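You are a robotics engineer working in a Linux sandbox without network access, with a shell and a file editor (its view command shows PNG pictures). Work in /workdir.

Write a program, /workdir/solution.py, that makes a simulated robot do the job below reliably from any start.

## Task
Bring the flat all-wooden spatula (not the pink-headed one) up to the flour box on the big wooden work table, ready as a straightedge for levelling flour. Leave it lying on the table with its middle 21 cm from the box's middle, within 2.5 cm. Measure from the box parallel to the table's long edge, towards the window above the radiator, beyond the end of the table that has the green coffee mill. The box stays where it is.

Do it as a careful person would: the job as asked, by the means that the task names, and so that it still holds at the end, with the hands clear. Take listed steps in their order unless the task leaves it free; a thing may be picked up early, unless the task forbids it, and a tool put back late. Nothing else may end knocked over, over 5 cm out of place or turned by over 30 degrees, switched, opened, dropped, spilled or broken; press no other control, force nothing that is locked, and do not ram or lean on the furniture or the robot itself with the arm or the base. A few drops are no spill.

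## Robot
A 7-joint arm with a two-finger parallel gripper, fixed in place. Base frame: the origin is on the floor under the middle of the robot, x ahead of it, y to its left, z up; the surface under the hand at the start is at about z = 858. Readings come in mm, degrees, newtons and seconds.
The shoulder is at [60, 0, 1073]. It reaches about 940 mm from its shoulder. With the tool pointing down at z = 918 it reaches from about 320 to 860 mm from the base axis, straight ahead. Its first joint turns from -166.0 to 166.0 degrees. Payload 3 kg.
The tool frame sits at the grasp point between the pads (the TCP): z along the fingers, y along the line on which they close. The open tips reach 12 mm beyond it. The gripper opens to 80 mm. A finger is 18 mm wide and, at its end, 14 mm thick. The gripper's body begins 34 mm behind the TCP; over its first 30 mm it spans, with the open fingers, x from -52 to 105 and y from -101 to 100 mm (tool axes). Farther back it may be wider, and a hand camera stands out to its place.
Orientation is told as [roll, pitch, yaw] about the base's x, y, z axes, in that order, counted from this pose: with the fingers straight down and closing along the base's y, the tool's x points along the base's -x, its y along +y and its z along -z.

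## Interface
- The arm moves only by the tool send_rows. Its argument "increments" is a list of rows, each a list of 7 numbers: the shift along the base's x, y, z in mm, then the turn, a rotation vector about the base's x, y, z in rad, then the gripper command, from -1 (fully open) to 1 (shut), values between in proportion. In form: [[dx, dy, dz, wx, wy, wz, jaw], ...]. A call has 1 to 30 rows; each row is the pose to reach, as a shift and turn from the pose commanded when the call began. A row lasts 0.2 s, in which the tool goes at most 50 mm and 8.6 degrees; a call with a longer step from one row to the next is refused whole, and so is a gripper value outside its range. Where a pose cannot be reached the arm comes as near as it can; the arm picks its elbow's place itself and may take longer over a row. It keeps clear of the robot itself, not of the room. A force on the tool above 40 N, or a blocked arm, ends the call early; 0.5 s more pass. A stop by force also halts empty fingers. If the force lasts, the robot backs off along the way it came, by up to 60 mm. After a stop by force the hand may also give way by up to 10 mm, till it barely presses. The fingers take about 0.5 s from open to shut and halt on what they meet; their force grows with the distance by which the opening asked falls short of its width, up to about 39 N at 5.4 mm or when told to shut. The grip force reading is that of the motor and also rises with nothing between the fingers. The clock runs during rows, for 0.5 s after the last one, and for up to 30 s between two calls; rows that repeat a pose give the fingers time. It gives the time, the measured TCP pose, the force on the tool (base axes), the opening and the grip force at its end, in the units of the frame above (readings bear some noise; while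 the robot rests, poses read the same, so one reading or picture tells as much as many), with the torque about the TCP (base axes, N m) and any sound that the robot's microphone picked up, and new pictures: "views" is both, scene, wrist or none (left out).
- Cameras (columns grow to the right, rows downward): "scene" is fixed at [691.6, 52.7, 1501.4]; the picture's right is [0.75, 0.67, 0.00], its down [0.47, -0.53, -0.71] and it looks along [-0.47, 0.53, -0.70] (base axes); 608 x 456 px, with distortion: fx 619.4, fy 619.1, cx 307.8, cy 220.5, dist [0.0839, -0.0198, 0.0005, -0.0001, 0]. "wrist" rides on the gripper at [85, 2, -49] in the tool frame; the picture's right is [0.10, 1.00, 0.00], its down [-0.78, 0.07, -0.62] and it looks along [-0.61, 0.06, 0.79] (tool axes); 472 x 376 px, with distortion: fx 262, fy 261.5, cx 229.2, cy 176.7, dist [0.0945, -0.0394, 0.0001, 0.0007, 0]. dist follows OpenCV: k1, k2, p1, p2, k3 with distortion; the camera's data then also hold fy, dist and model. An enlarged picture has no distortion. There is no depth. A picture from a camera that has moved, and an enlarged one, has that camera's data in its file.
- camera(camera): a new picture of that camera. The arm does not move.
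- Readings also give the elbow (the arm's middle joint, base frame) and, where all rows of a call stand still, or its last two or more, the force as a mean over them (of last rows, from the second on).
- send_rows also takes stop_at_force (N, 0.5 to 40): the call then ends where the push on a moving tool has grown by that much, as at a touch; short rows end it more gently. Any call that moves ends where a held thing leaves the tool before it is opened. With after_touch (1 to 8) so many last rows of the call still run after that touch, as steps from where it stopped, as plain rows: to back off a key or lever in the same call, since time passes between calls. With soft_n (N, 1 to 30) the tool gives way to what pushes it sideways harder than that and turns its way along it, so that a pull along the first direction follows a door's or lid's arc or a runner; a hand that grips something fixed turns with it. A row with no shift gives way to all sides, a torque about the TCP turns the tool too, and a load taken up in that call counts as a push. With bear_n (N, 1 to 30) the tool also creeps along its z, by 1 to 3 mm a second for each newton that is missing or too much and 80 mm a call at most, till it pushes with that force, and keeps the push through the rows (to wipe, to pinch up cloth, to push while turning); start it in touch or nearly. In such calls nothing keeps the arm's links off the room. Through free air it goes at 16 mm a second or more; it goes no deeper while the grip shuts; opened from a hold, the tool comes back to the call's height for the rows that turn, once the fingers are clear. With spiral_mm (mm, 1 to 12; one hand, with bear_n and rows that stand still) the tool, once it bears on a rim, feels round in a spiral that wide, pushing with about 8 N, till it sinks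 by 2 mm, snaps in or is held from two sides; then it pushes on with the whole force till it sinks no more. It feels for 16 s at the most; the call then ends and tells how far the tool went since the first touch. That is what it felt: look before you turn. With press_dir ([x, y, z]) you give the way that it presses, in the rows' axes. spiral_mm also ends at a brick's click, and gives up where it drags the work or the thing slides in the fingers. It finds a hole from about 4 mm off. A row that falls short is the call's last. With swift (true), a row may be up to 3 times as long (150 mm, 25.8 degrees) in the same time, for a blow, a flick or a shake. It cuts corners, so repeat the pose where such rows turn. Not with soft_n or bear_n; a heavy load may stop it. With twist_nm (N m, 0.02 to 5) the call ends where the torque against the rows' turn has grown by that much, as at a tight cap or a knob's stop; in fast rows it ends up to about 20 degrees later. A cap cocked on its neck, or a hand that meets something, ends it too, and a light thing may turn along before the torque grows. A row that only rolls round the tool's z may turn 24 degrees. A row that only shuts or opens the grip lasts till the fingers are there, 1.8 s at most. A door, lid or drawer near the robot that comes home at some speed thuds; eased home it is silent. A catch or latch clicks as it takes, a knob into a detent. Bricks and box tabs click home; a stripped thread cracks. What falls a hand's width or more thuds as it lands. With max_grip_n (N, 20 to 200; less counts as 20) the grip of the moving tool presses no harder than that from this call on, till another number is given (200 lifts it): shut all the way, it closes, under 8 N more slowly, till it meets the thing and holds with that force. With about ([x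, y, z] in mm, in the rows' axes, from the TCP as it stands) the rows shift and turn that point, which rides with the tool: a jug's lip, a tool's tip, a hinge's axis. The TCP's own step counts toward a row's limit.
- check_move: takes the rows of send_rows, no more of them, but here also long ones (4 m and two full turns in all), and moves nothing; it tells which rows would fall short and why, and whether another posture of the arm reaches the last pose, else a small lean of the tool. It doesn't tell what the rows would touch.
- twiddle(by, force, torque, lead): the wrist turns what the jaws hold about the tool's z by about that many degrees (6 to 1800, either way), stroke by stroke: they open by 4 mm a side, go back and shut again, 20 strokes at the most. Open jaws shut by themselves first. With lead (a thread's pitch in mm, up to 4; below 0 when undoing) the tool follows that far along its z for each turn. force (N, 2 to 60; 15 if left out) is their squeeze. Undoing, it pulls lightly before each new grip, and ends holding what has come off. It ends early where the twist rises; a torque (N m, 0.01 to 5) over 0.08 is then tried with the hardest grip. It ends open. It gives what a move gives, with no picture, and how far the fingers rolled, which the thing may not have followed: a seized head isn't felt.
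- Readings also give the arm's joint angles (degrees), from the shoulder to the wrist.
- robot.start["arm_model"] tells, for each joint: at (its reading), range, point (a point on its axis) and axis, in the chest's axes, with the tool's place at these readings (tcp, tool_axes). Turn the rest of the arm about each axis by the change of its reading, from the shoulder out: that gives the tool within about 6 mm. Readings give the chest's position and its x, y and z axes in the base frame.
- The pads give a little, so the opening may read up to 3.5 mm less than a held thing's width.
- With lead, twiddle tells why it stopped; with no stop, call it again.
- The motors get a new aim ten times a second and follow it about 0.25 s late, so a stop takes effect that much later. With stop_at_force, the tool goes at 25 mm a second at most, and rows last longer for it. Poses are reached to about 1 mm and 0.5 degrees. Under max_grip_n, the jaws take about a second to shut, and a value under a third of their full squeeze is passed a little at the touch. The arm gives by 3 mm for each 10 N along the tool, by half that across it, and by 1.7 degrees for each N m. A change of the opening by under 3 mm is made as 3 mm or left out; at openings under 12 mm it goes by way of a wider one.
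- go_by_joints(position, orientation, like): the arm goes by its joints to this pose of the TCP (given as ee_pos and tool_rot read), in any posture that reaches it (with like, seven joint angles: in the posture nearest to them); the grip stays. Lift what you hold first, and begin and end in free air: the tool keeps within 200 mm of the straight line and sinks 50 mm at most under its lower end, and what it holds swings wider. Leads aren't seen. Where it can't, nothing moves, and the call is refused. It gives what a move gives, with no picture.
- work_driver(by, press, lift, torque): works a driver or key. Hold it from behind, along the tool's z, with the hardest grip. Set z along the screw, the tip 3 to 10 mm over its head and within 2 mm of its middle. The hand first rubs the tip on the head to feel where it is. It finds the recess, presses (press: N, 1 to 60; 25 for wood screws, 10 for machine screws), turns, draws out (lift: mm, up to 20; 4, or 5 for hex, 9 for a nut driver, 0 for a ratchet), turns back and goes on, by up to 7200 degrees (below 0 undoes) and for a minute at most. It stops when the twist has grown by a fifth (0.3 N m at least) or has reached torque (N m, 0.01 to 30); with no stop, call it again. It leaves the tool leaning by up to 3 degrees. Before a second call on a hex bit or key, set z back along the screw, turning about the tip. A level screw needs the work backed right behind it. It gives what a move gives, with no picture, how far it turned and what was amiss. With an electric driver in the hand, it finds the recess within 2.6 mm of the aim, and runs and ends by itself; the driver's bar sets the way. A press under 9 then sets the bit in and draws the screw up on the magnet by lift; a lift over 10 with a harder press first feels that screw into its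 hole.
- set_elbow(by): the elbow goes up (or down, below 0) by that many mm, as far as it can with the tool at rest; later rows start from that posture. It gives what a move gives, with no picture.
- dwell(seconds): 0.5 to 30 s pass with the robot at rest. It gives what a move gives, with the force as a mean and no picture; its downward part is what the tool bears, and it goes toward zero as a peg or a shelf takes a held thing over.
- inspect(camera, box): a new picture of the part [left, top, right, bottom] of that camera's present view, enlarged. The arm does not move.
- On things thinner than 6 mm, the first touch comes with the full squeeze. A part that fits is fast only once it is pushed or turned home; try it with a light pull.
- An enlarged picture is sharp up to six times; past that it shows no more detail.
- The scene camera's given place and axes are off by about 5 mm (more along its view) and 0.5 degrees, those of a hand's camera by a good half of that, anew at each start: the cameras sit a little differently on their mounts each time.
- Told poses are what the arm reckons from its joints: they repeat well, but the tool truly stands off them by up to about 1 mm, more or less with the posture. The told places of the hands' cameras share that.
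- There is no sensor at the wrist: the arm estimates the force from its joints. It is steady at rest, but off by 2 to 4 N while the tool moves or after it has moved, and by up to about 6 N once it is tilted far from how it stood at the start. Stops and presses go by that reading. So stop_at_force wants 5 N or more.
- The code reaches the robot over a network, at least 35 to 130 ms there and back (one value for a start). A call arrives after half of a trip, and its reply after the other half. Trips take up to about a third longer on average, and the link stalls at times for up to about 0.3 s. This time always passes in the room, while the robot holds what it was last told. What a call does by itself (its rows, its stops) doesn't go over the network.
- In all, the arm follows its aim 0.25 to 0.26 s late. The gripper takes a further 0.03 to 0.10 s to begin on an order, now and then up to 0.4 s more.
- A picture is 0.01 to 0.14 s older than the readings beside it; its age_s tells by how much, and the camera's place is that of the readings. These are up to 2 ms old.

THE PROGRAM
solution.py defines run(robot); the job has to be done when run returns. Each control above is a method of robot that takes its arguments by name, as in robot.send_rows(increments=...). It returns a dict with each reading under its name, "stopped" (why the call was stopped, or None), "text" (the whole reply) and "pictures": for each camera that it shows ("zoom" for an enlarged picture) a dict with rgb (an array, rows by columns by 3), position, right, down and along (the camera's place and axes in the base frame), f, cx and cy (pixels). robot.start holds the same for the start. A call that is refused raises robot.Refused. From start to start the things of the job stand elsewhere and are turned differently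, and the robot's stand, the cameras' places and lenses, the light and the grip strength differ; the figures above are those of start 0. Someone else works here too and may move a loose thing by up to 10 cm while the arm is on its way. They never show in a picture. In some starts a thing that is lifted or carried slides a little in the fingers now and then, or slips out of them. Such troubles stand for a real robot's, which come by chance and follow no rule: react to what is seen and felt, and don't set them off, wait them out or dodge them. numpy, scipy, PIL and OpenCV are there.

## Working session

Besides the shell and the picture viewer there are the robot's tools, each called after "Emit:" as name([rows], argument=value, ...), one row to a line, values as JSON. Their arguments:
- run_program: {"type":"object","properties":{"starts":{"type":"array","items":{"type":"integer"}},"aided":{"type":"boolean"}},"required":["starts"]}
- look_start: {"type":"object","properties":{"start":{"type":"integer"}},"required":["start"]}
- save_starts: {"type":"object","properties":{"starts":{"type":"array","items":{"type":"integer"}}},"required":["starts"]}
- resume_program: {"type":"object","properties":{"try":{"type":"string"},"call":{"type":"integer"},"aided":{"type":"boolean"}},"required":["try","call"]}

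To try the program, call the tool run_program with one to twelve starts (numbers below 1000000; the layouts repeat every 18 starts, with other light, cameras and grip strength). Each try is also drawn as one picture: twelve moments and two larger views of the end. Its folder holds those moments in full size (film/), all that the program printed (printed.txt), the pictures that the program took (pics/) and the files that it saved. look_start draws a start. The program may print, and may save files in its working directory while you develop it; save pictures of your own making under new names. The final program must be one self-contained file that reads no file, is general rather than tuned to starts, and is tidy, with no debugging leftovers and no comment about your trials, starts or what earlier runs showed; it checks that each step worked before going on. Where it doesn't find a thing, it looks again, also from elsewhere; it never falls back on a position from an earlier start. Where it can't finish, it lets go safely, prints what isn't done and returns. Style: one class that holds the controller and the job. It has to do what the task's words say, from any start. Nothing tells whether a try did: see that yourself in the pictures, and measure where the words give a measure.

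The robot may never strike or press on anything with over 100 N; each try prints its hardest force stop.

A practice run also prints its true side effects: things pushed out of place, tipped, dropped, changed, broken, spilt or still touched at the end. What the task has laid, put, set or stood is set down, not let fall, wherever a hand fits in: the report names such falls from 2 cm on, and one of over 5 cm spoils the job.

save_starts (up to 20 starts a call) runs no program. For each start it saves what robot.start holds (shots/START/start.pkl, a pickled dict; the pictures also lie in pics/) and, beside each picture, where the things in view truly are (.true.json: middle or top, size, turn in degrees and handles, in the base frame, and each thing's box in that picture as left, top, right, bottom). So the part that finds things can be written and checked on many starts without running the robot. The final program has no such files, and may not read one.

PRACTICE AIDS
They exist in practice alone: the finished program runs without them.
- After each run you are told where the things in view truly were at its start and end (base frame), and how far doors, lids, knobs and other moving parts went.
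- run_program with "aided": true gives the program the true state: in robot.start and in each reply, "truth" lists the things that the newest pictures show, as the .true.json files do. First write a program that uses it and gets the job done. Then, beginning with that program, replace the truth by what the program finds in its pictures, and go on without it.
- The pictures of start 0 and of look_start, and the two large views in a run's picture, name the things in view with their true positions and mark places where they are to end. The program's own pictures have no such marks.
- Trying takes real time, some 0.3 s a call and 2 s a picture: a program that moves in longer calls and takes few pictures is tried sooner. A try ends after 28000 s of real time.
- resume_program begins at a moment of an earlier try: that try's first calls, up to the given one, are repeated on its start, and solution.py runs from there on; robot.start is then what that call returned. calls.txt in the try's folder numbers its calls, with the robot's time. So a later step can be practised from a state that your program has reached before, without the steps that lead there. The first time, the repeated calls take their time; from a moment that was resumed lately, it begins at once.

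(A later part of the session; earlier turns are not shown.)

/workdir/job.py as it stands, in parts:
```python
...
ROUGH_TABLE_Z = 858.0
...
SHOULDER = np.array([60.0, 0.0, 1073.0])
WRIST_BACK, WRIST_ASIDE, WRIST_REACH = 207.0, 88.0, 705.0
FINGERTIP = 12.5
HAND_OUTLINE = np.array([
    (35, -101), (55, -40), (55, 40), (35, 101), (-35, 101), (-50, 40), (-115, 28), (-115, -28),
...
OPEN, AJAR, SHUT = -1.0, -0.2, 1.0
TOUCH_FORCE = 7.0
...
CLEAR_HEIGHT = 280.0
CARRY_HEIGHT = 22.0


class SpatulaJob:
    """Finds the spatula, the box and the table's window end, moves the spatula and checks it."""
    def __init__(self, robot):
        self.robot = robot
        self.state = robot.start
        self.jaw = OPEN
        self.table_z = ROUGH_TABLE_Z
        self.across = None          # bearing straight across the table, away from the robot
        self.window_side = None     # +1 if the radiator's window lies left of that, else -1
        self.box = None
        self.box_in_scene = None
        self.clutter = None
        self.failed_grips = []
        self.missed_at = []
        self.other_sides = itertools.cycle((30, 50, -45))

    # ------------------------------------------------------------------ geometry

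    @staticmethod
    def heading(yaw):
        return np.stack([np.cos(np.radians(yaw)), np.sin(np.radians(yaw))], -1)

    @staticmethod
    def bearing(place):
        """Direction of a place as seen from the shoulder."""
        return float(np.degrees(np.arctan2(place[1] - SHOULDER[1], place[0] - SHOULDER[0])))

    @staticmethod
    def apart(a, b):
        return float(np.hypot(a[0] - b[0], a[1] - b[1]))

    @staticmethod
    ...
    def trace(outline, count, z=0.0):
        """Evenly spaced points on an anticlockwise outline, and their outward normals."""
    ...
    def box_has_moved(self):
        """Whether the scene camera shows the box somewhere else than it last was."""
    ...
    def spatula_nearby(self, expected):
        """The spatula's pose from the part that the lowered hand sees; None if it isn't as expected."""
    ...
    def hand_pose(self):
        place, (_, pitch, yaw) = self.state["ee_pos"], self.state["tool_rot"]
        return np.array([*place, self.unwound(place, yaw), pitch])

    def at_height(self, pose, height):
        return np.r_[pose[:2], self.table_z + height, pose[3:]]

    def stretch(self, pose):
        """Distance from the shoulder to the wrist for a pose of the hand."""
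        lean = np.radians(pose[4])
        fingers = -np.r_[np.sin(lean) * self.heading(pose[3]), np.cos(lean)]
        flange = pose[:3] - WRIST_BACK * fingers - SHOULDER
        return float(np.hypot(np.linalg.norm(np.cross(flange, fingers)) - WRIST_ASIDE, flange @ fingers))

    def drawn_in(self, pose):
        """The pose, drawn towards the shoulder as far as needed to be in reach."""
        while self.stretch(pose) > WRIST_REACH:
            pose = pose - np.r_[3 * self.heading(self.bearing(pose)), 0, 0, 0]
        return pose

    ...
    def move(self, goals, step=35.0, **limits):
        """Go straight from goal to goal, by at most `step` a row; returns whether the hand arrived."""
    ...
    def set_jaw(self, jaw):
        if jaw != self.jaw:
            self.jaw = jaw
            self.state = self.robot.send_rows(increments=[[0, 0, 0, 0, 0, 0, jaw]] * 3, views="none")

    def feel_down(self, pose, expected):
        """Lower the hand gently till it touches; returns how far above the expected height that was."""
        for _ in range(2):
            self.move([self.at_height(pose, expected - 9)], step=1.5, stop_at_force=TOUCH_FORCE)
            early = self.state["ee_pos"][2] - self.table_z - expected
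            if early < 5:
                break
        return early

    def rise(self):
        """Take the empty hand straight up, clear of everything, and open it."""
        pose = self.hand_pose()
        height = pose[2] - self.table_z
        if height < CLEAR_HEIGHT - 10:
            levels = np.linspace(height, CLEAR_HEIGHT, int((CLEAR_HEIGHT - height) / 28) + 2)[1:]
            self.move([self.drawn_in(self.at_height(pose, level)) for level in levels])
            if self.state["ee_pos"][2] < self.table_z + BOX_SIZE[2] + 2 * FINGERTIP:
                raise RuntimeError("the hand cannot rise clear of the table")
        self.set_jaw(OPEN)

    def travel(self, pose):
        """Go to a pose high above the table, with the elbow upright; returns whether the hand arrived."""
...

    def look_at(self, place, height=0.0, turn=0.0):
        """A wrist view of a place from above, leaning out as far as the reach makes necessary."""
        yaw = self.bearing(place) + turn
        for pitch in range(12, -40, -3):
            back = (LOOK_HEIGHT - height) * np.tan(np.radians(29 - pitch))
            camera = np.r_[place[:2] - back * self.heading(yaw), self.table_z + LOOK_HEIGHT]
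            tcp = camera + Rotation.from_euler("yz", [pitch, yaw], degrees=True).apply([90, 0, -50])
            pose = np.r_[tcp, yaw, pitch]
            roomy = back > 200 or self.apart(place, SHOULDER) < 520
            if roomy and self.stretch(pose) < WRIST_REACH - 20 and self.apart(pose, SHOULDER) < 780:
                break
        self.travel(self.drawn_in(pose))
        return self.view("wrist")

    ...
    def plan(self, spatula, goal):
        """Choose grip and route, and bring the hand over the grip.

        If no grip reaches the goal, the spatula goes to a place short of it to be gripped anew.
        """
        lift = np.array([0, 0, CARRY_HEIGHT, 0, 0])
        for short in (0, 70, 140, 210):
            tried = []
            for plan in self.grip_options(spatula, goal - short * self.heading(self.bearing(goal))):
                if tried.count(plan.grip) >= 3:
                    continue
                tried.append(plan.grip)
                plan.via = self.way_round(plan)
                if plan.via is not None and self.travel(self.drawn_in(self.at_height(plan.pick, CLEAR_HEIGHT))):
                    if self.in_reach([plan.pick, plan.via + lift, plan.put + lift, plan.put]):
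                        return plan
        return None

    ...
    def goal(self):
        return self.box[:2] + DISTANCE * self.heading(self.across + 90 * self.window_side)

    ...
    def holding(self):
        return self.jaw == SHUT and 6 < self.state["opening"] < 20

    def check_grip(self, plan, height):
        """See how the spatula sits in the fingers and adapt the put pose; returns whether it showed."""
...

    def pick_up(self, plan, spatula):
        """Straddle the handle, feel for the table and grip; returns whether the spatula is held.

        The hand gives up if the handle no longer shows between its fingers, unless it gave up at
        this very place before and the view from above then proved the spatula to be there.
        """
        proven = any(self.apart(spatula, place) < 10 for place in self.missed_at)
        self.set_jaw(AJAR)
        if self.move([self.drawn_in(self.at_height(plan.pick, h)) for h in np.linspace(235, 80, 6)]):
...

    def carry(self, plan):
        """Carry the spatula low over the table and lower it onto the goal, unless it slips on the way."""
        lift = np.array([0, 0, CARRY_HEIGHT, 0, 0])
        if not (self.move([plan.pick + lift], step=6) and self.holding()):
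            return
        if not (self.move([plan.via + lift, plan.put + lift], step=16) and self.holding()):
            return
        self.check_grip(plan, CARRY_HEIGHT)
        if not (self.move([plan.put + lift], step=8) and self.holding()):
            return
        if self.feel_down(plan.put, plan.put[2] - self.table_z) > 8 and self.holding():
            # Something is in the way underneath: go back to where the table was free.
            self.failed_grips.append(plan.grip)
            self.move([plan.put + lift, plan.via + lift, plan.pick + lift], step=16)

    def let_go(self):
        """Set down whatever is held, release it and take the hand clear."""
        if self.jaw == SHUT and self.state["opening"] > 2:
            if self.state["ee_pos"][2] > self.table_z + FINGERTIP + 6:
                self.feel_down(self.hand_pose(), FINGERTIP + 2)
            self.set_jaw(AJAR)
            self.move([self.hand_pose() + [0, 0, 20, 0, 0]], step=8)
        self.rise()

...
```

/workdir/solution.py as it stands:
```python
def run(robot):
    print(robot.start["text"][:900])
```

Emit:
resume_program(try="028_start85333", call=58)

```text
start 85333: the program ran to its end; ended at 82 s after 0 calls; force stops 1, the hardest at 46 N; side effects: none; picture: runs/031_start85333/film.png
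truly, at the start (base frame, mm): wooden spatula middle [389.0, 135.0, 857.0], turned 91.0 degrees
truly, at the end (base frame, mm): wooden spatula middle [330.0, 154.0, 857.0], turned 96.0 degrees; wind-up timer middle [642.0, 108.0, 871.0], turned -66.0 degrees; timer dial middle [642.0, 108.0, 901.0], turned to 0.0 degrees (shut 0.0, open 330.0)
truly, parts that move: timer dial turns from 0 (shut) to 330 (open) degrees: 0 at the start, 0 to 0 on the way, 0 at the end
time_s: 82.3
ee_pos: [339.4, 84.0, 863.3]
tool_rot: [0.0, 0.0, 96.7]
ft_force: [0.9, 0.4, -1.1]
moment: [-0.15, 0.11, 0.2]
opening: 48.0
grip_force: 0.1
joint angles: [51.0, -20.4, -45.7, 173.7, -35.8, 25.3, -56.5]
elbow: [70.2, -81.0, 1388.9]
joints allow a turn about the tool's z of: [170.0, -120.0]
chest position: [-0.2, -0.1, 1073.0]
chest axes: [[1.0, 0.0, 0.0001], [0.0, 1.0, 0.0001], [-0.0001, -0.0001, 1.0]]
stops so far: 1, the hardest at 46 N
stopped in row 19: the force on the tool passed its limit at 46 N (the readings are from after the stop); the commanded pose is now the measured one
```

Emit:
resume_program(try="028_start85333", call=69)

```text
start 85333: the program ran to its end; ended at 98 s after 0 calls; force stops 1, the hardest at 46 N; side effects: wooden spatula is still touched; picture: runs/032_start85333/film.png
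truly, at the start (base frame, mm): wooden spatula middle [389.0, 135.0, 857.0], turned 91.0 degrees
truly, at the end (base frame, mm): wooden spatula middle [642.0, 325.0, 857.0], turned 121.0 degrees; wind-up timer middle [642.0, 108.0, 871.0], turned -66.0 degrees; timer dial middle [642.0, 108.0, 901.0], turned to 0.0 degrees (shut 0.0, open 330.0); flour box middle [665.0, 536.0, 941.0], turned 83.0 degrees
truly, parts that move: timer dial turns from 0 (shut) to 330 (open) degrees: 0 at the start, 0 to 0 on the way, 0 at the end
time_s: 98.4
ee_pos: [678.0, 264.4, 864.5]
tool_rot: [-0.2, -0.1, 120.7]
ft_force: [-0.1, 0.1, -0.1]
moment: [0.08, 0.03, 0.24]
opening: 11.2
grip_force: 24.4
joint angles: [52.1, 41.6, -33.6, 97.4, 29.0, 49.7, -114.7]
elbow: [256.2, 178.0, 1263.9]
joints allow a turn about the tool's z of: [250.0, -140.0]
chest position: [-0.1, 0.0, 1073.0]
chest axes: [[1.0, 0.0, 0.0], [0.0, 1.0, 0.0], [0.0, 0.0, 1.0]]
stops so far: 1, the hardest at 46 N
stopped in row 19: the force on the tool changed by as much as was asked; the commanded pose now lies on the row's line, as far along as the tool got
```

View /workdir/pics/m.png

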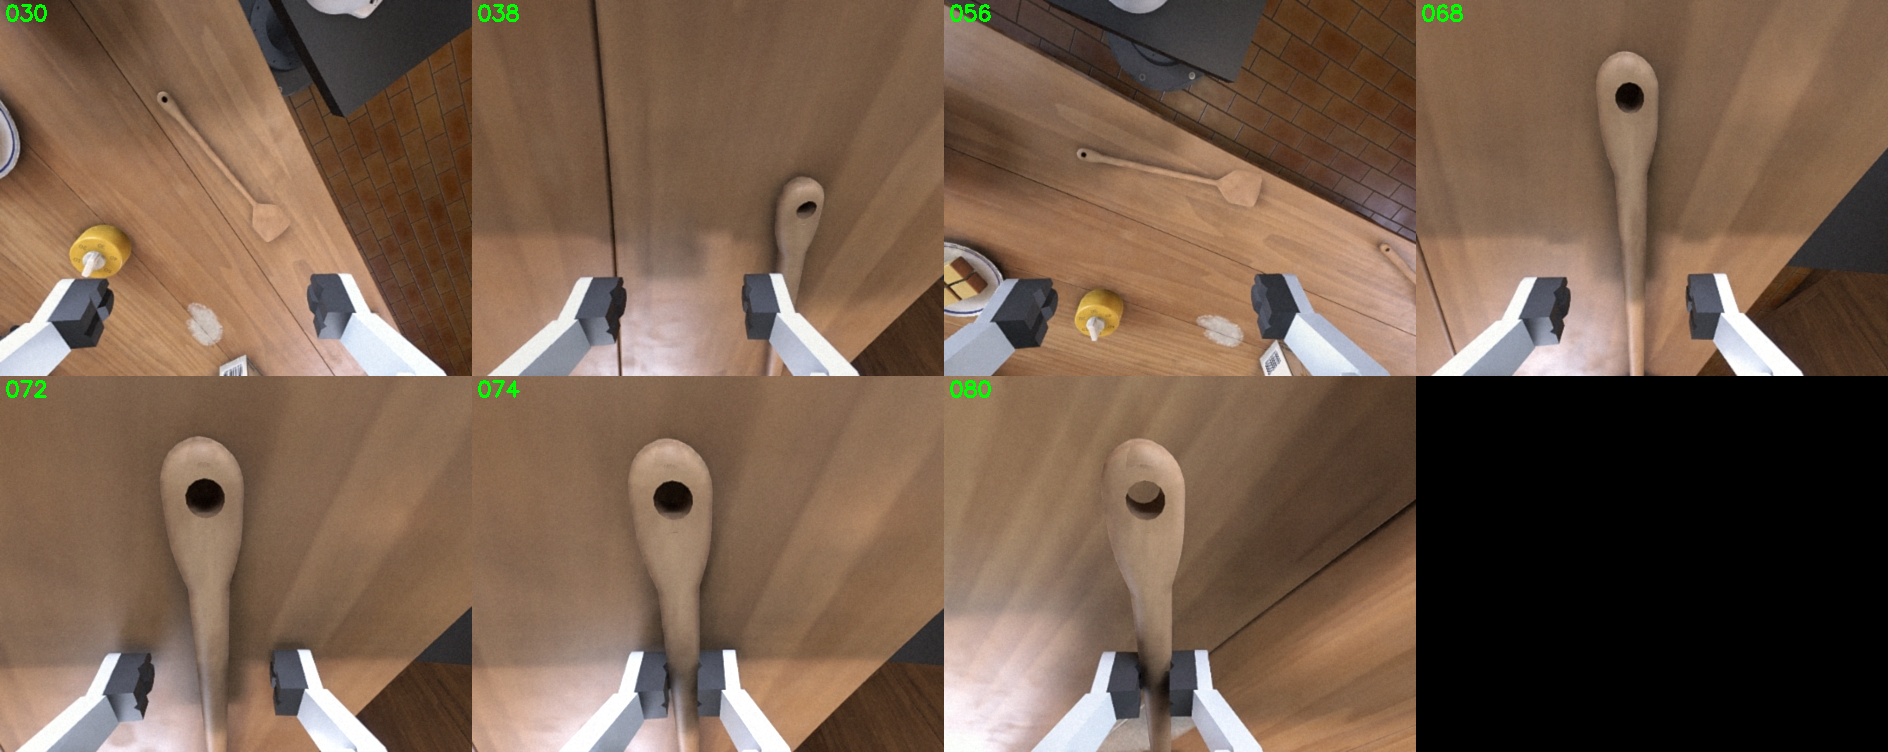

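```bash
cd /workdir && cp job.py solution.py && cat >> solution.py <<'E'

def run(robot):
    p=SpatulaJob(robot);p.jaw=AJAR;p.table_z=848.75
    pose=p.hand_pose()
    for step in (1.5,0.6,1.5,0.6,1.5,0.6,1.5,0.6,2.5,2.5,1.0,1.0):
        p.move([p.at_height(pose,3.5)],step=step,stop_at_force=TOUCH_FORCE)
        print(step,p.state['ee_pos'],p.state['ft_force'],p.state['joint angles'],(p.state['stopped'] or '')[:80])
        p.move([pose],step=5)
E
```

```text
(no output)
```

Emit:
resume_program(try="028_start85333", call=57)

```text
start 85333: the program ran to its end; ended at 165 s after 29 calls; force stops 5, the hardest at 89 N; side effects: none; picture: runs/033_start85333/film.png
truly, at the start (base frame, mm): wooden spatula middle [389.0, 135.0, 857.0], turned 91.0 degrees
truly, at the end (base frame, mm): wooden spatula middle [330.0, 154.0, 857.0], turned 96.0 degrees; timer dial middle [642.0, 108.0, 901.0], turned to 0.0 degrees (shut 0.0, open 330.0); wind-up timer middle [642.0, 108.0, 871.0], turned -66.0 degrees
truly, parts that move: timer dial turns from 0 (shut) to 330 (open) degrees: 0 at the start, 0 to 0 on the way, 0 at the end
1.5 [339.5, 84.1, 863.4] [0.4, 0.8, -1.1] [50.8, -20.4, -45.5, 173.7, -35.7, 25.3, -56.5] stopped in row 19: the force on the tool changed by as much as was asked; the co
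0.6 [338.6, 84.4, 863.7] [-0.6, -0.5, -0.1] [51.2, -20.8, -46.2, 173.9, -37.6, 25.2, -55.1] stopped in row 18: the force on the tool changed by as much as was asked; the co
1.5 [339.0, 84.4, 863.5] [-0.2, 0.3, -1.1] [51.5, -20.7, -46.3, 173.7, -36.3, 25.5, -56.1] stopped in row 18: the force on the tool passed its limit at 53 N (the readings 
0.6 [339.5, 84.0, 863.0] [-0.9, -0.2, -1.7] [51.1, -20.5, -45.9, 173.7, -36.0, 25.3, -56.4] stopped in row 21: the force on the tool changed by as much as was asked; the co
1.5 [339.0, 84.5, 863.5] [-0.9, -2.0, 4.4] [52.9, -21.3, -48.3, 173.7, -39.1, 25.8, -54.0] stopped in row 19: the force on the tool changed by as much as was asked; the co
0.6 [339.3, 83.7, 863.5] [0.5, 1.1, -0.8] [52.9, -21.2, -48.3, 173.5, -38.1, 26.0, -55.0] stopped in row 19: the force on the tool passed its limit at 40 N (the readings 
1.5 [338.9, 84.3, 863.6] [0.2, 0.0, -2.2] [52.6, -21.1, -47.8, 173.6, -37.6, 25.9, -55.2] stopped in row 18: the force on the tool changed by as much as was asked; the co
0.6 [339.3, 84.1, 863.2] [0.1, -0.2, -0.8] [52.2, -20.9, -47.4, 173.6, -37.2, 25.7, -55.5] stopped in row 19: the force on the tool changed by as much as was asked; the co
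2.5 [338.6, 83.8, 863.5] [0.1, 0.1, -0.9] [51.7, -20.9, -46.8, 173.7, -37.0, 25.7, -55.6] stopped in row 12: the force on the tool passed its limit at 40 N (the readings 
2.5 [339.0, 84.9, 863.3] [-0.1, -0.3, 2.2] [51.6, -20.7, -46.3, 173.7, -36.5, 25.4, -55.8] stopped in row 12: the force on the tool changed by as much as was asked; the co
1.0 [339.0, 84.3, 864.4] [1.2, 1.6, -0.3] [52.6, -21.5, -48.0, 173.6, -38.1, 26.2, -55.0] stopped in row 2: the force on the tool changed by as much as was asked; the com
1.0 [338.8, 83.7, 864.2] [-0.7, -1.2, -1.5] [52.6, -21.3, -48.0, 173.6, -38.1, 26.0, -54.9] stopped in row 2: the force on the tool passed its limit at 89 N (the readings a
```

```bash
cd /workdir && cp job.py solution.py && cat >> solution.py <<'E'

def run(robot):
    import re
    p=SpatulaJob(robot);p.jaw=AJAR;p.table_z=848.75
    pose=p.hand_pose()
    print(robot.start.get('arm_model'))
    for xy in ((335,120),(332,150),(329,180),(327,200),(400,84),(480,200),(580,330)):
        p.move([pose+[0,0,30,0,0]]);pose[:2]=xy;p.move([pose+[0,0,30,0,0]]);p.move([pose],step=5)
        res=[]
        for step in (1.5,1.0,1.45,0.98,1.55,1.02,1.4,0.96,2.5,2.5):
            p.move([p.at_height(pose,3.5)],step=step,stop_at_force=TOUCH_FORCE)
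            s=p.state['stopped'] or '';m=re.search(r'limit at (\d+)',s);r=re.search(r'row (\d+)',s)
            res.append((step,p.state['ee_pos'][2],r and int(r[1]),m and int(m[1])));q=p.state['joint angles']
            p.move([pose],step=5)
        print(xy,round(p.apart(xy,SHOULDER)),q,res)
E
```

```text
(no output)
```

Emit:
resume_program(try="028_start85333", call=57)

```text
start 85333: the program ran to its end; ended at 561 s after 189 calls; force stops 11, the hardest at 54 N; side effects: none; picture: runs/034_start85333/film.png
truly, at the start (base frame, mm): wooden spatula middle [389.0, 135.0, 857.0], turned 91.0 degrees
truly, at the end (base frame, mm): wooden spatula middle [330.0, 154.0, 857.0], turned 96.0 degrees; flour box middle [665.0, 536.0, 941.0], turned 83.0 degrees; timer dial middle [642.0, 108.0, 901.0], turned to 0.0 degrees (shut 0.0, open 330.0); wind-up timer middle [642.0, 108.0, 871.0], turned -66.0 degrees; silicone spatula middle [390.0, 687.0, 858.0], turned 67.0 degrees
truly, parts that move: timer dial turns from 0 (shut) to 330 (open) degrees: 0 at the start, 0 to 0 on the way, 0 at the end
0.4, 275.7, 199.0], [165.3, 360.1, 92.0]], 'axis': [[0.0, 0.0, 1.0], [-0.9578, 0.2875, 0.0], [-0.1451, -0.4833, 0.8634], [-0.9594, 0.2821, -0.0033], [0.2477, 0.8369, -0.4881], [-0.9589, 0.2837, -0.0002], [0.0, -0.0004, -1.0]], 'slides': [False, False, False, False, False, False, False], 'tcp': [165.4, 360.0, -8.0], 'tool_axes': [[-1.0, 0.0001, 0.0], [0.0001, 1.0, -0.0004], [0.0, -0.0004, -1.0]]}
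(335, 120) 300 [51.9, -17.2, -36.5, 172.8, -25.8, 23.7, -56.0] [(1.5, 863.5, 19, None), (1.0, 863.3, 3, None), (1.45, 863.1, 19, None), (0.98, 863.2, 4, None), (1.55, 863.4, 18, None), (1.02, 863.2, 4, None), (1.4, 863.4, 20, None), (0.96, 863.3, 5, None), (2.5, 863.4, 11, None), (2.5, 863.5, 12, None)]
(332, 150) 311 [52.6, -14.4, -29.6, 171.6, -19.1, 22.2, -55.2] [(1.5, 863.6, 18, None), (1.0, 863.3, 2, None), (1.45, 863.4, 20, 40), (0.98, 863.5, 4, None), (1.55, 863.4, 18, None), (1.02, 863.3, 4, None), (1.4, 863.3, 20, 40), (0.96, 863.3, 3, 54), (2.5, 863.3, 12, None), (2.5, 863.5, 11, None)]
(329, 180) 324 [53.2, -11.6, -23.0, 169.6, -12.3, 21.6, -54.6] [(1.5, 863.3, 19, None), (1.0, 863.5, 3, None), (1.45, 863.4, 19, None), (0.98, 863.3, 4, None), (1.55, 863.5, 18, None), (1.02, 863.3, 3, None), (1.4, 863.4, 20, None), (0.96, 863.4, 4, None), (2.5, 863.3, 12, 40), (2.5, 863.4, 12, None)]
(327, 200) 334 [52.4, -9.8, -17.9, 168.1, -8.1, 21.5, -54.3] [(1.5, 864.5, 19, 40), (1.0, 863.4, 3, None), (1.45, 863.4, 20, None), (0.98, 863.3, 4, None), (1.55, 863.3, 18, None), (1.02, 863.4, 3, None), (1.4, 863.4, 19, 40), (0.96, 863.7, 4, 40), (2.5, 863.3, 2, 40), (2.5, 863.3, 12, None)]
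(400, 84) 350 [39.8, -7.7, -28.5, 165.0, -9.7, 22.0, -76.1] [(1.5, 863.5, 19, None), (1.0, 863.3, 4, None), (1.45, 863.5, 19, None), (0.98, 863.2, 4, None), (1.55, 863.4, 18, None), (1.02, 863.2, 2, None), (1.4, 863.5, 20, None), (0.96, 863.2, 6, None), (2.5, 863.5, 12, 42), (2.5, 863.2, 12, 40)]
(480, 200) 465 [40.2, 8.7, -14.1, 144.2, 4.6, 27.4, -74.6] [(1.5, 863.4, 20, None), (1.0, 863.2, 5, None), (1.45, 863.2, 20, None), (0.98, 863.3, 5, None), (1.55, 863.3, 18, None), (1.02, 863.5, 4, None), (1.4, 863.4, 21, None), (0.96, 863.3, 3, None), (2.5, 863.4, 12, None), (2.5, 863.3, 12, None)]
(580, 330) 616 [37.7, 27.9, -5.5, 112.8, 4.0, 39.5, -67.0] [(1.5, 863.2, 20, None), (1.0, 863.2, 6, None), (1.45, 863.1, 21, None), (0.98, 863.1, 5, None), (1.55, 863.3, 19, None), (1.02, 863.2, 4, None), (1.4, 863.2, 22, None), (0.96, 863.3, 5, None), (2.5, 863.4, 12, None), (2.5, 863.3, 13, None)]
```

```bash
cd /workdir && cp job.py solution.py && cat > t26.py <<'E'
import glob,re,numpy as np
R=[]
for f in sorted(glob.glob('runs/0[12]*/trace.txt')):
    pl=None;fe=[]
    for l in open(f):
        m=re.search(r" plan .* -> (\{.*\})",l)
        if m: pl=eval(m[1]);fe=[]
        m=re.search(r" feel_down .* -> (-?[\d.]+)",l)
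        if m: fe.append(float(m[1]))
        if ' carry ' in l and pl and len(fe)==2:
            R.append((round(np.hypot(pl['pick'][0]-60,pl['pick'][1])),round(np.hypot(pl['put'][0]-60,pl['put'][1])),pl['pick'][4],pl['grip'],fe,f.split('/')[1]))
for r in sorted(R):print(*r)
E
python3 t26.py
```

```text
296 791 0.0 [-35, 1] [5.0, 0.2] 012_start48
304 788 0.0 [-105, 1] [5.2, -0.2] 010_start48
332 673 0.0 [-85, 1] [4.0, -0.4] 025_start2101
335 677 0.0 [-85, 1] [2.25, -0.1] 029_start85333
353 644 0.0 [-122, 1] [4.35, -0.6] 010_start45
387 656 0.0 [-85, 1] [0.1, -0.1] 010_start36
407 790 0.0 [-105, 1] [0.3, 0.8] 024_start2046
429 637 0.0 [-85, 1] [3.8, -1.0] 012_start45
429 638 0.0 [-85, 1] [3.7, -0.1] 013_start45
429 638 0.0 [-85, 1] [4.1, -0.1] 014_start45
431 678 0.0 [-85, 1] [5.7, -0.3] 024_start1015
436 703 0.0 [-85, 1] [3.1, -0.1] 010_start37
438 704 0.0 [-85, 1] [0.7, 0.3] 025_start2017
456 727 0.0 [-85, 1] [-0.8, 0.1] 010_start43
457 685 0.0 [-35, 1] [0.15, 0.1] 012_start6
488 635 0.0 [-85, 1] [0.0, 0.2] 025_start2094
492 658 0.0 [-85, 1] [5.05, -0.3] 025_start2016
497 700 0.0 [-85, 1] [-0.7, 0.0] 024_start2059
501 708 0.0 [-35, 1] [3.0, -0.3] 012_start37
505 713 0.0 [0, 1] [3.25, -0.3] 014_start37
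505 713 0.0 [0, 1] [3.35, 0.1] 013_start37
508 674 0.0 [-85, 1] [4.1, 0.0] 026_start2057
529 705 0.0 [-85, 1] [1.45, 1.0] 025_start2104
550 699 0.0 [-85, 1] [3.1, 0.5] 025_start2005
556 619 0.0 [-85, 1] [7.05, -0.5] 012_start3
575 705 0.0 [-85, 1] [4.7, -0.5] 026_start2050
581 731 0.0 [-85, 1] [1.5, 0.0] 025_start2066
583 804 -10.0 [-35, 1] [-0.05, -0.3] 010_start47
583 807 -10.0 [-35, 1] [2.85, -0.2] 025_start2009
584 733 0.0 [-85, 1] [5.2, -0.3] 010_start50
596 691 0.0 [-85, 1] [5.05, -0.2] 026_start2072
600 673 0.0 [-85, 1] [3.75, 0.1] 024_start2057
601 675 0.0 [-85, 1] [1.55, -0.4] 024_start2093
606 723 0.0 [-85, 1] [5.85, 0.1] 010_start38
608 643 0.0 [-85, 1] [0.7, -0.1] 025_start2043
609 706 0.0 [-85, -1] [4.35, 0.1] 012_start5
621 724 0.0 [-85, 1] [-0.2, 0.1] 024_start2069
634 693 0.0 [-85, 1] [-0.1, -0.1] 025_start2054
656 693 0.0 [-85, 1] [5.5, -0.2] 024_start2072
670 733 0.0 [-85, 1] [0.4, 0.0] 024_start2030
700 708 0.0 [-85, 1] [0.0, 0.0] 010_start52
705 703 0.0 [-85, 1] [-0.2, -0.3] 013_start37
715 730 0.0 [-85, 1] [-3.35, -0.5] 025_start2105
716 733 0.0 [-85, 1] [3.45, -0.1] 010_start53
725 789 0.0 [-105, 1] [0.0, 0.3] 012_start48
737 733 0.0 [-85, 1] [2.6, -0.2] 012_start53
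```

```bash
cd /workdir && grep -h "move  -> False" runs/*/trace.txt | grep -v "held thing" | awk -F'[][, ]+' '{print int($7/5)*5}' | sort -n | uniq -c; grep "move  -> False" runs/*/trace.txt | grep -v "held thing" | awk -F'[][, ]+' '$7>885' | cut -c1-220; cp job.py solution.py && cat >> solution.py <<'E'

def run(robot):
    p=SpatulaJob(robot);p.jaw=AJAR;p.table_z=863.3-12.5
    sp=p.spatula_nearby(np.array([329.5,168.5,p.table_z,96.7]))
    if sp is None: sp=p.spatula_nearby(np.array([332,149,p.table_z,96.7]))
    print(sp)
    for hold in (-65,0,60,-85):
      for gap in (2,3,4,5):
        pose=np.r_[sp[:2]+hold*p.heading(sp[3]),p.table_z+12.5+gap,sp[3],0]
        p.move([pose+[0,0,25,0,0]],step=10);p.move([pose],step=1.5,stop_at_force=7);z=p.state['ee_pos'][2]
        p.set_jaw(SHUT);o=p.state['opening'];z2=p.state['ee_pos'][2]
        ok=p.move([pose+[0,0,22,0,0]],step=6) and p.move([pose+[80,0,22,20,0],pose+[0,0,22,0,0]],step=16)
        s=p.spatula_nearby(sp+[0,0,22,0])
        print(hold,gap,z,z2,o,p.state['opening'],ok,None if s is None else np.round(s-sp,1))
        p.move([pose],step=2,stop_at_force=7);p.set_jaw(AJAR);p.move([pose+[0,0,25,0,0]],step=10)
        s=p.spatula_nearby(sp)
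        if s is None: print('lost');return
        sp=s
E
```

```text
     11 860
     37 865
     38 870
     67 875
     12 880
      6 915
      3 1200
      1 1240
      1 1265
runs/008_start7/trace.txt:16.0 move  -> False [-245.5, 574.5, 1240.6, 108.0, -36.6] q[121, -3, -2, 110, -11, 37, 17] o80.1  [0.0]
runs/008_start7/trace.txt:40.0 move  -> False [-415.6, 544.3, 1265.1, 60.6, -38.8] q[106, 50, 81, 54, -92, 110, 89] o80.1  [0.0]
runs/009_start7/trace.txt:17.2 move  -> False [-235.2, 457.9, 1203.3, 129.2, -19.1] q[164, -18, -37, 120, -12, 56, 2] o80.1  [0.0]
runs/010_start52/trace.txt:17.3 move  -> False [-231.2, 454.1, 1203.7, 131.3, -20.0] q[162, -20, -36, 122, -12, 54, 0] o80.1  [0.0]
runs/010_start52/trace.txt:18.8 move  -> False [-230.8, 454.2, 1203.9, 131.4, -20.1] q[162, -20, -36, 122, -12, 54, 0] o80.1  [0.0]
runs/012_start45/trace.txt:148.3 move  -> False [485.6, 126.3, 915.7, 91.1, -0.1] q[18, -2, -1, 148, 0, 34, -74] o48.0 stopped in row 9: the force on the tool changed by as much a [0.0]
runs/012_start45/trace.txt:149.4 move  -> False [484.9, 126.4, 916.2, 91.1, 0.0] q[18, -2, -1, 148, 0, 35, -75] o48.0 stopped in row 3: the force on the tool changed by as much a [0.0]
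runs/012_start45/trace.txt:179.8 move  -> False [487.3, 90.9, 915.8, 91.6, -0.2] q[13, -4, -1, 149, 0, 34, -80] o48.0 stopped in row 8: the force on the tool changed by as much a [0.0]
runs/012_start45/trace.txt:180.8 move  -> False [487.2, 90.8, 916.2, 91.6, -0.2] q[13, -3, -1, 149, 0, 35, -80] o47.8 stopped in row 2: the force on the tool changed by as much a [0.0]
runs/013_start45/trace.txt:107.7 move  -> False [486.7, 91.6, 916.0, 91.5, 0.1] q[13, -3, -1, 149, 0, 34, -79] o48.0 stopped in row 8: the force on the tool changed by as much a [0.0]
runs/013_start45/trace.txt:108.8 move  -> False [486.8, 91.6, 916.0, 91.5, 0.1] q[13, -3, -1, 149, 0, 34, -79] o48.0 stopped in row 2: the force on the tool changed by as much a [0.0]
```

Emit:
resume_program(try="028_start85333", call=57)

```text
start 85333: the program ran to its end; ended at 346 s after 161 calls; force stops 0; side effects: none; picture: runs/035_start85333/film.png
truly, at the start (base frame, mm): wooden spatula middle [389.0, 135.0, 857.0], turned 91.0 degrees
truly, at the end (base frame, mm): wooden spatula middle [357.0, 164.0, 857.0], turned 98.0 degrees; timer dial middle [642.0, 108.0, 901.0], turned to 0.0 degrees (shut 0.0, open 330.0); wind-up timer middle [642.0, 108.0, 871.0], turned -66.0 degrees
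truly, parts that move: timer dial turns from 0 (shut) to 330 (open) degrees: 0 at the start, 0 to 0 on the way, 0 at the end
[333.08641457 149.85626978 850.8         96.45      ]
-65 2 865.7 865.6 11.2 11.1 True [ 1.2  2.2 22.   0.2]
-65 3 866.4 866.3 11.1 11.1 True [ 1.6  1.7 22.   0. ]
-65 4 867.2 867.1 11.1 11.1 True [-0.3  2.7 22.   1.2]
-65 5 869.1 869.2 10.9 10.9 True [ 0.7  2.7 22.   1. ]
0 2 864.6 864.6 10.3 10.3 True [ 3.  -0.3 22.  -0.2]
0 3 866.9 866.9 10.3 10.3 True [ 2.5  0.2 22.  -0.2]
0 4 867.3 867.3 10.3 10.3 True [ 2.  -0.3 22.   0.5]
0 5 868.3 868.2 10.3 10.3 True [ 2.  -0.3 22.   0. ]
60 2 865.3 865.3 9.8 9.8 True [ 3.  -1.8 22.   2.5]
60 3 867.1 867.0 9.9 9.9 True [ 2.  -0.8 22.   1.8]
60 4 867.4 867.4 9.9 9.9 True [ 2.5 -0.3 22.   1.8]
60 5 868.9 869.0 9.8 9.8 True [ 3.  -1.6 22.   2. ]
-85 2 865.3 865.1 11.2 11.2 True [ 2.2  1.7 22.  -0.5]
-85 3 866.6 866.6 11.2 11.2 True [ 0.  -0.5 22.   1.8]
-85 4 867.7 867.7 11.2 11.2 True [-1.5 -0.6 22.   1.8]
-85 5 868.6 868.6 11.2 11.2 True [ 0.5 -0.6 22.   1.5]
```

```bash
cd /workdir && python3 - <<'E'
s=open('job.py').read()
def rep(a,b):
    global s
    assert s.count(a)==1,a
    s=s.replace(a,b)
rep("""FINGERTIP = 12.5
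""","""FOLDED_WITHIN = 480.0
FINGERTIP = 12.5
""")
rep("""CARRY_HEIGHT = 22.0
""","""CARRY_HEIGHT = 22.0
GRIP_GAP = 3.0
""")
rep("""        self.table_z = ROUGH_TABLE_Z
""","""        self.table_z = ROUGH_TABLE_Z
        self.felt_z = None          # the table's height by touch
""")
a=s.index("    def feel_down(");b=s.index("    def rise(")
s=s[:a]+'''    def feel_down(self, pose, expected):
        """Lower the hand gently till it touches; returns how far above the expected height that was."""
        self.move([self.at_height(pose, expected - 9)], step=1.5, stop_at_force=TOUCH_FORCE)
        return self.state["ee_pos"][2] - self.table_z - expected if self.state["stopped"] else 0.0

    def feel_table(self, pose):
        self.felt_z = self.table_z + self.feel_down(pose, self.tip_depth(pose))
        self.move([self.hand_pose() + [0, 0, 2 * GRIP_GAP, 0, 0]])

'''+s[b:]
rep('''    def stretch(self, pose):''','''    @staticmethod
    def tip_depth(pose):
        """How far the fingertips reach below the TCP."""
        return FINGERTIP + 0.14 * abs(pose[4])

    def stretch(self, pose):''')
rep('''    def look_at(self, place,''','''    def go_over(self, pose):
        return self.travel(self.drawn_in(self.at_height(pose, CLEAR_HEIGHT)))

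    def descend(self, pose):
        """Bring the half-open fingers down to just above the table; returns whether they arrived."""
        self.set_jaw(AJAR)
        return (self.move([self.drawn_in(self.at_height(pose, h)) for h in np.linspace(235, 80, 6)])
                and self.move([self.at_height(pose, 38)], step=3, stop_at_force=TOUCH_FORCE))

    def look_at(self, place,''')
rep("self.travel(self.drawn_in(self.at_height(plan.pick, CLEAR_HEIGHT))):","self.go_over(plan.pick):")
a=s.index("    def pick_up(");b=s.index("    def carry(")
s=s[:a]+'''    def approach(self, plan):
        """Bring the fingers down over the grip; returns whether they arrived.

        A folded arm does not touch gently, so for a grip near the robot the table is felt at the goal.
        """
        if self.felt_z is None and self.apart(plan.pick, SHOULDER) < FOLDED_WITHIN:
            if not self.go_over(plan.put) or self.box_has_moved() or not self.descend(plan.put):
                return False
            self.feel_table(plan.put)
            if not self.go_over(plan.pick):
                return False
        return self.descend(plan.pick)

    def pick_up(self, plan, spatula):
        """Straddle the handle and grip it just above the table; returns whether the spatula is held.

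        The hand gives up if the handle no longer shows between its fingers, unless it gave up at
        this very place before and the view from above then proved the spatula to be there.
        """
        def still_there(z):
            return proven or self.spatula_nearby(np.r_[spatula[:2], z, spatula[3]]) is not None

        proven = any(self.apart(spatula, place) < 10 for place in self.missed_at)
        arrived = self.approach(plan)
        present = not arrived or still_there(self.table_z)
        if arrived and present:
            if self.felt_z is None:
                self.feel_table(plan.pick)
            plan.pick[2] = self.felt_z + self.tip_depth(plan.pick) + GRIP_GAP
            arrived = self.move([plan.pick], step=1.5, stop_at_force=TOUCH_FORCE)
            present = still_there(self.felt_z)
            if arrived and present:
                self.set_jaw(SHUT)
            if self.holding():
                self.table_z = self.felt_z
                plan.pick[2] = plan.via[2] = plan.put[2] = self.state["ee_pos"][2]
                present = self.check_grip(plan, 0.0) or proven
                if present:
                    return True
            self.felt_z = None
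        if present:
            self.failed_grips.append(plan.grip)
        else:
            self.missed_at.append(spatula)
        return False

'''+s[b:]
rep('''            if self.state["ee_pos"][2] > self.table_z + FINGERTIP + 6:
                self.feel_down(self.hand_pose(), FINGERTIP + 2)
''','''            resting = self.tip_depth(self.hand_pose()) + GRIP_GAP
            if self.state["ee_pos"][2] > self.table_z + resting + 4:
                self.feel_down(self.hand_pose(), resting)
''')
open('job.py','w').write(s)
E
awk 'length>115{print FILENAME": "FNR": "length}' job.py; cat job.py tail.py > solution.py; python3 -c "import solution"
```

```text
(no output)
```

Emit:
run_program(starts=[3006,3007,3009,3010,3012,3013,3014,3015,3017,3018,3019,85333])

```text
start 3006: the program ran to its end; ended at 251 s after 187 calls; force stops 0; side effects: none; picture: runs/036_start3006/film.png
truly, at the start (base frame, mm): wooden spatula middle [322.0, 462.0, 869.0], turned 80.0 degrees; work table top [780.0, 639.0, 863.0], turned 97.0 degrees; timer dial middle [553.0, 233.0, 913.0], turned to 0.0 degrees (shut 0.0, open 330.0); wind-up timer middle [553.0, 233.0, 883.0], turned -76.0 degrees; cheese cube middle [691.0, 112.0, 883.0], turned 151.0 degrees; cheese cube middle [673.0, 80.0, 883.0], turned 151.0 degrees
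truly, at the end (base frame, mm): wooden spatula middle [536.0, 571.0, 869.0], turned 57.0 degrees; work table top [780.0, 639.0, 863.0], turned 97.0 degrees; timer dial middle [553.0, 233.0, 913.0], turned to 0.0 degrees (shut 0.0, open 330.0); wind-up timer middle [553.0, 233.0, 883.0], turned -76.0 degrees; flour box middle [507.0, 781.0, 953.0], turned 97.0 degrees
truly, parts that move: timer dial turns from 0 (shut) to 330 (open) degrees: 0 at the start, 0 to 0 on the way, 0 at the end
The spatula slipped out of the fingers; looking for it again.
The spatula slipped out of the fingers; looking for it again.
The spatula slipped out of the fingers; looking for it again.
Done: the spatula lies 4 mm from its place by the flour box.

start 3007: the program ran to its end; ended at 106 s after 67 calls; force stops 0; side effects: none; picture: runs/036_start3007/film.png
truly, at the start (base frame, mm): wooden spatula middle [497.0, 128.0, 860.0], turned 89.0 degrees; work table top [842.0, 497.0, 854.0], turned 88.0 degrees; silicone spatula middle [335.0, 731.0, 860.0], turned 91.0 degrees
truly, at the end (base frame, mm): wooden spatula middle [562.0, 505.0, 860.0], turned 124.0 degrees; work table top [842.0, 497.0, 854.0], turned 88.0 degrees; flour box middle [573.0, 714.0, 944.0], turned 88.0 degrees; timer dial middle [641.0, 127.0, 904.0], turned to 0.0 degrees (shut 0.0, open 330.0); wind-up timer middle [641.0, 127.0, 874.0], turned -149.0 degrees
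truly, parts that move: timer dial turns from 0 (shut) to 330 (open) degrees: 0 at the start, 0 to 0 on the way, 0 at the end
Done: the spatula lies 3 mm from its place by the flour box.

start 3009: the program ran to its end; ended at 100 s after 66 calls; force stops 0; side effects: none; picture: runs/036_start3009/film.png
truly, at the start (base frame, mm): wooden spatula middle [417.0, 380.0, 871.0], turned 82.0 degrees; work table top [856.0, 430.0, 865.0], turned 85.0 degrees; timer dial middle [574.0, 60.0, 915.0], turned to 0.0 degrees (shut 0.0, open 330.0); wind-up timer middle [574.0, 60.0, 885.0], turned -54.0 degrees
truly, at the end (base frame, mm): wooden spatula middle [560.0, 365.0, 871.0], turned 46.0 degrees; work table top [856.0, 430.0, 865.0], turned 85.0 degrees; timer dial middle [574.0, 60.0, 915.0], turned to 0.0 degrees (shut 0.0, open 330.0); wind-up timer middle [574.0, 60.0, 885.0], turned -54.0 degrees; flour box middle [577.0, 572.0, 955.0], turned 85.0 degrees
truly, parts that move: timer dial turns from 0 (shut) to 330 (open) degrees: 0 at the start, 0 to 0 on the way, 0 at the end
Done: the spatula lies 2 mm from its place by the flour box.

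start 3010: the program ran to its end; ended at 117 s after 82 calls; force stops 0; side effects: none; picture: runs/036_start3010/film.png
truly, at the start (base frame, mm): wooden spatula middle [361.0, 537.0, 865.0], turned 95.0 degrees; work table top [856.0, 416.0, 860.0], turned 84.0 degrees; flour box middle [595.0, 580.0, 950.0], turned 84.0 degrees; silicone spatula middle [477.0, 748.0, 866.0], turned 107.0 degrees
truly, at the end (base frame, mm): wooden spatula middle [569.0, 369.0, 866.0], turned 120.0 degrees; work table top [856.0, 416.0, 860.0], turned 84.0 degrees; timer dial middle [568.0, 55.0, 910.0], turned to 0.0 degrees (shut 0.0, open 330.0); wind-up timer middle [568.0, 55.0, 880.0], turned -135.0 degrees; flour box middle [595.0, 580.0, 950.0], turned 84.0 degrees
truly, parts that move: timer dial turns from 0 (shut) to 330 (open) degrees: 0 at the start, 0 to 0 on the way, 0 at the end
Done: the spatula lies 2 mm from its place by the flour box.

start 3012: the program ran to its end; ended at 134 s after 92 calls; force stops 0; side effects: none; picture: runs/036_start3012/film.png
truly, at the start (base frame, mm): wooden spatula middle [272.0, 486.0, 867.0], turned 86.0 degrees; work table top [803.0, 477.0, 861.0], turned 91.0 degrees
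truly, at the end (base frame, mm): wooden spatula middle [572.0, 509.0, 867.0], turned 49.0 degrees; work table top [803.0, 477.0, 861.0], turned 91.0 degrees; flour box middle [567.0, 718.0, 951.0], turned 91.0 degrees; timer dial middle [515.0, 93.0, 912.0], turned to 0.0 degrees (shut 0.0, open 330.0); wind-up timer middle [515.0, 93.0, 881.0], turned -111.0 degrees
truly, parts that move: timer dial turns from 0 (shut) to 330 (open) degrees: 0 at the start, 0 to 0 on the way, 0 at the end
Done: the spatula lies 1 mm from its place by the flour box.

start 3013: the program ran to its end; ended at 195 s after 131 calls; force stops 0; side effects: none; picture: runs/036_start3013/film.png
truly, at the start (base frame, mm): wooden spatula middle [252.0, 348.0, 871.0], turned 171.0 degrees; work table top [342.0, 772.0, 866.0], turned 175.0 degrees; timer dial middle [620.0, 491.0, 916.0], turned to 0.0 degrees (shut 0.0, open 330.0); wind-up timer middle [620.0, 491.0, 886.0], turned -26.0 degrees
truly, at the end (base frame, mm): wooden spatula middle [158.0, 721.0, 871.0], turned 132.0 degrees; work table top [342.0, 772.0, 866.0], turned 175.0 degrees; flour box middle [-49.0, 739.0, 956.0], turned 175.0 degrees
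truly, parts that move: timer dial turns from 0 (shut) to 330 (open) degrees: 0 at the start, 0 to 0 on the way, 0 at the end; mill paddle turns from 0 (shut) to 360 (open) degrees: -0 at the start, -0 to -0 on the way, -0 at the end
The spatula slipped out of the fingers; looking for it again.
The spatula slipped out of the fingers; looking for it again.
Done: the spatula lies 1 mm from its place by the flour box.

start 3014: the program ran to its end; ended at 102 s after 67 calls; force stops 0; side effects: none; picture: runs/036_start3014/film.png
truly, at the start (base frame, mm): wooden spatula middle [359.0, 408.0, 867.0], turned 74.0 degrees; work table top [801.0, 557.0, 861.0], turned 91.0 degrees; cheese cube middle [628.0, -28.0, 881.0], turned 75.0 degrees; cheese cube middle [619.0, -63.0, 881.0], turned 75.0 degrees; stewed apple piece middle [422.0, -91.0, 876.0], turned 104.0 degrees; stewed apple bowl middle [428.0, -117.0, 887.0], turned 104.0 degrees; saucer middle [641.0, -50.0, 873.0], turned -58.0 degrees; cheese cube middle [664.0, -37.0, 881.0], turned 75.0 degrees; stewed apple piece middle [444.0, -131.0, 876.0], turned 103.0 degrees; cheese cube middle [654.0, -73.0, 881.0], turned 75.0 degrees; timer dial middle [611.0, 236.0, 911.0], turned to 0.0 degrees (shut 0.0, open 330.0); stewed apple piece middle [409.0, -129.0, 875.0], turned 110.0 degrees; wind-up timer middle [611.0, 236.0, 881.0], turned -94.0 degrees
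truly, at the end (base frame, mm): wooden spatula middle [535.0, 635.0, 867.0], turned 50.0 degrees; work table top [801.0, 557.0, 861.0], turned 91.0 degrees; flour box middle [524.0, 840.0, 951.0], turned 91.0 degrees; timer dial middle [611.0, 236.0, 911.0], turned to 0.0 degrees (shut 0.0, open 330.0); wind-up timer middle [611.0, 236.0, 881.0], turned -94.0 degrees
truly, parts that move: timer dial turns from 0 (shut) to 330 (open) degrees: 0 at the start, 0 to 0 on the way, 0 at the end
Done: the spatula lies 3 mm from its place by the flour box.

start 3015: the program ran to its end; ended at 76 s after 52 calls; force stops 0; side effects: none; picture: runs/036_start3015/film.png
truly, at the start (base frame, mm): wooden spatula middle [418.0, 185.0, 871.0], turned 86.0 degrees; work table top [853.0, 446.0, 865.0], turned 84.0 degrees; timer dial middle [552.0, 107.0, 916.0], turned to 0.0 degrees (shut 0.0, open 330.0); wind-up timer middle [552.0, 107.0, 885.0], turned -148.0 degrees; flour box middle [606.0, 575.0, 955.0], turned 84.0 degrees; cheese cube middle [608.0, -31.0, 885.0], turned 131.0 degrees; cheese cube middle [581.0, -55.0, 885.0], turned 131.0 degrees
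truly, at the end (base frame, mm): wooden spatula middle [417.0, 181.0, 871.0], turned 86.0 degrees; work table top [853.0, 446.0, 865.0], turned 84.0 degrees; timer dial middle [552.0, 107.0, 916.0], turned to 0.0 degrees (shut 0.0, open 330.0); wind-up timer middle [552.0, 107.0, 885.0], turned -148.0 degrees; saucer middle [607.0, -57.0, 877.0], turned -3.0 degrees
truly, parts that move: timer dial turns from 0 (shut) to 330 (open) degrees: 0 at the start, 0 to 0 on the way, 0 at the end
The spatula slipped out of the fingers; looking for it again.
Not done: the hand cannot rise clear of the table.

start 3017: the program ran to its end; ended at 152 s after 112 calls; force stops 0; side effects: none; picture: runs/036_start3017/film.png
truly, at the start (base frame, mm): wooden spatula middle [450.0, 460.0, 858.0], turned 108.0 degrees; work table top [784.0, 621.0, 852.0], turned 96.0 degrees; timer dial middle [569.0, 284.0, 903.0], turned to 0.0 degrees (shut 0.0, open 330.0); wind-up timer middle [569.0, 284.0, 872.0], turned -61.0 degrees
truly, at the end (base frame, mm): wooden spatula middle [596.0, 650.0, 858.0], turned 59.0 degrees; work table top [784.0, 621.0, 852.0], turned 96.0 degrees; timer dial middle [569.0, 284.0, 903.0], turned to 0.0 degrees (shut 0.0, open 330.0); wind-up timer middle [569.0, 284.0, 872.0], turned -61.0 degrees; flour box middle [570.0, 858.0, 942.0], turned 96.0 degrees
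truly, parts that move: timer dial turns from 0 (shut) to 330 (open) degrees: 0 at the start, 0 to 0 on the way, 0 at the end
Done: the spatula lies 3 mm from its place by the flour box.

start 3018: the program ran to its end; ended at 105 s after 67 calls; force stops 0; side effects: none; picture: runs/036_start3018/film.png
truly, at the start (base frame, mm): wooden spatula middle [297.0, 311.0, 875.0], turned 85.0 degrees; work table top [794.0, 568.0, 870.0], turned 92.0 degrees; timer dial middle [599.0, 237.0, 920.0], turned to 0.0 degrees (shut 0.0, open 330.0); wind-up timer middle [599.0, 237.0, 890.0], turned -69.0 degrees; cheese cube middle [625.0, 20.0, 889.0], turned 124.0 degrees
truly, at the end (base frame, mm): wooden spatula middle [629.0, 693.0, 875.0], turned 56.0 degrees; work table top [794.0, 568.0, 870.0], turned 92.0 degrees; timer dial middle [599.0, 237.0, 920.0], turned to 0.0 degrees (shut 0.0, open 330.0); wind-up timer middle [599.0, 237.0, 890.0], turned -69.0 degrees; food mill crank middle [939.0, 379.0, 1102.0], turned to -0.0 degrees (shut 0.0, open 360.0)
truly, parts that move: timer dial turns from 0 (shut) to 330 (open) degrees: 0 at the start, 0 to 0 on the way, 0 at the end; food mill crank turns from 0 (shut) to 360 (open) degrees: -0 at the start, -0 to -0 on the way, -0 at the end; mill paddle turns from 0 (shut) to 360 (open) degrees: -0 at the start, -0 to -0 on the way, -0 at the end
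Done: the spatula lies 2 mm from its place by the flour box.

start 3019: the program ran to its end; ended at 134 s after 91 calls; force stops 0; side effects: none; picture: runs/036_start3019/film.png
truly, at the start (base frame, mm): wooden spatula middle [389.0, 135.0, 870.0], turned 91.0 degrees; work table top [873.0, 386.0, 865.0], turned 83.0 degrees
truly, at the end (base frame, mm): wooden spatula middle [643.0, 328.0, 871.0], turned 38.0 degrees; work table top [873.0, 386.0, 865.0], turned 83.0 degrees; timer dial middle [642.0, 108.0, 915.0], turned to 0.0 degrees (shut 0.0, open 330.0); wind-up timer middle [642.0, 108.0, 885.0], turned -66.0 degrees; flour box middle [665.0, 536.0, 955.0], turned 83.0 degrees
truly, parts that move: timer dial turns from 0 (shut) to 330 (open) degrees: 0 at the start, 0 to 0 on the way, 0 at the end
Done: the spatula lies 2 mm from its place by the flour box.

start 85333: the program ran to its end; ended at 103 s after 68 calls; force stops 0; side effects: none; picture: runs/036_start85333/film.png
truly, at the start (base frame, mm): wooden spatula middle [389.0, 135.0, 857.0], turned 91.0 degrees
truly, at the end (base frame, mm): wooden spatula middle [640.0, 327.0, 857.0], turned 122.0 degrees; work table top [873.0, 386.0, 851.0], turned 83.0 degrees; timer dial middle [642.0, 108.0, 901.0], turned to 0.0 degrees (shut 0.0, open 330.0); wind-up timer middle [642.0, 108.0, 871.0], turned -66.0 degrees; flour box middle [665.0, 536.0, 941.0], turned 83.0 degrees
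truly, parts that move: timer dial turns from 0 (shut) to 330 (open) degrees: 0 at the start, 0 to 0 on the way, 0 at the end
Done: the spatula lies 1 mm from its place by the flour box.
```

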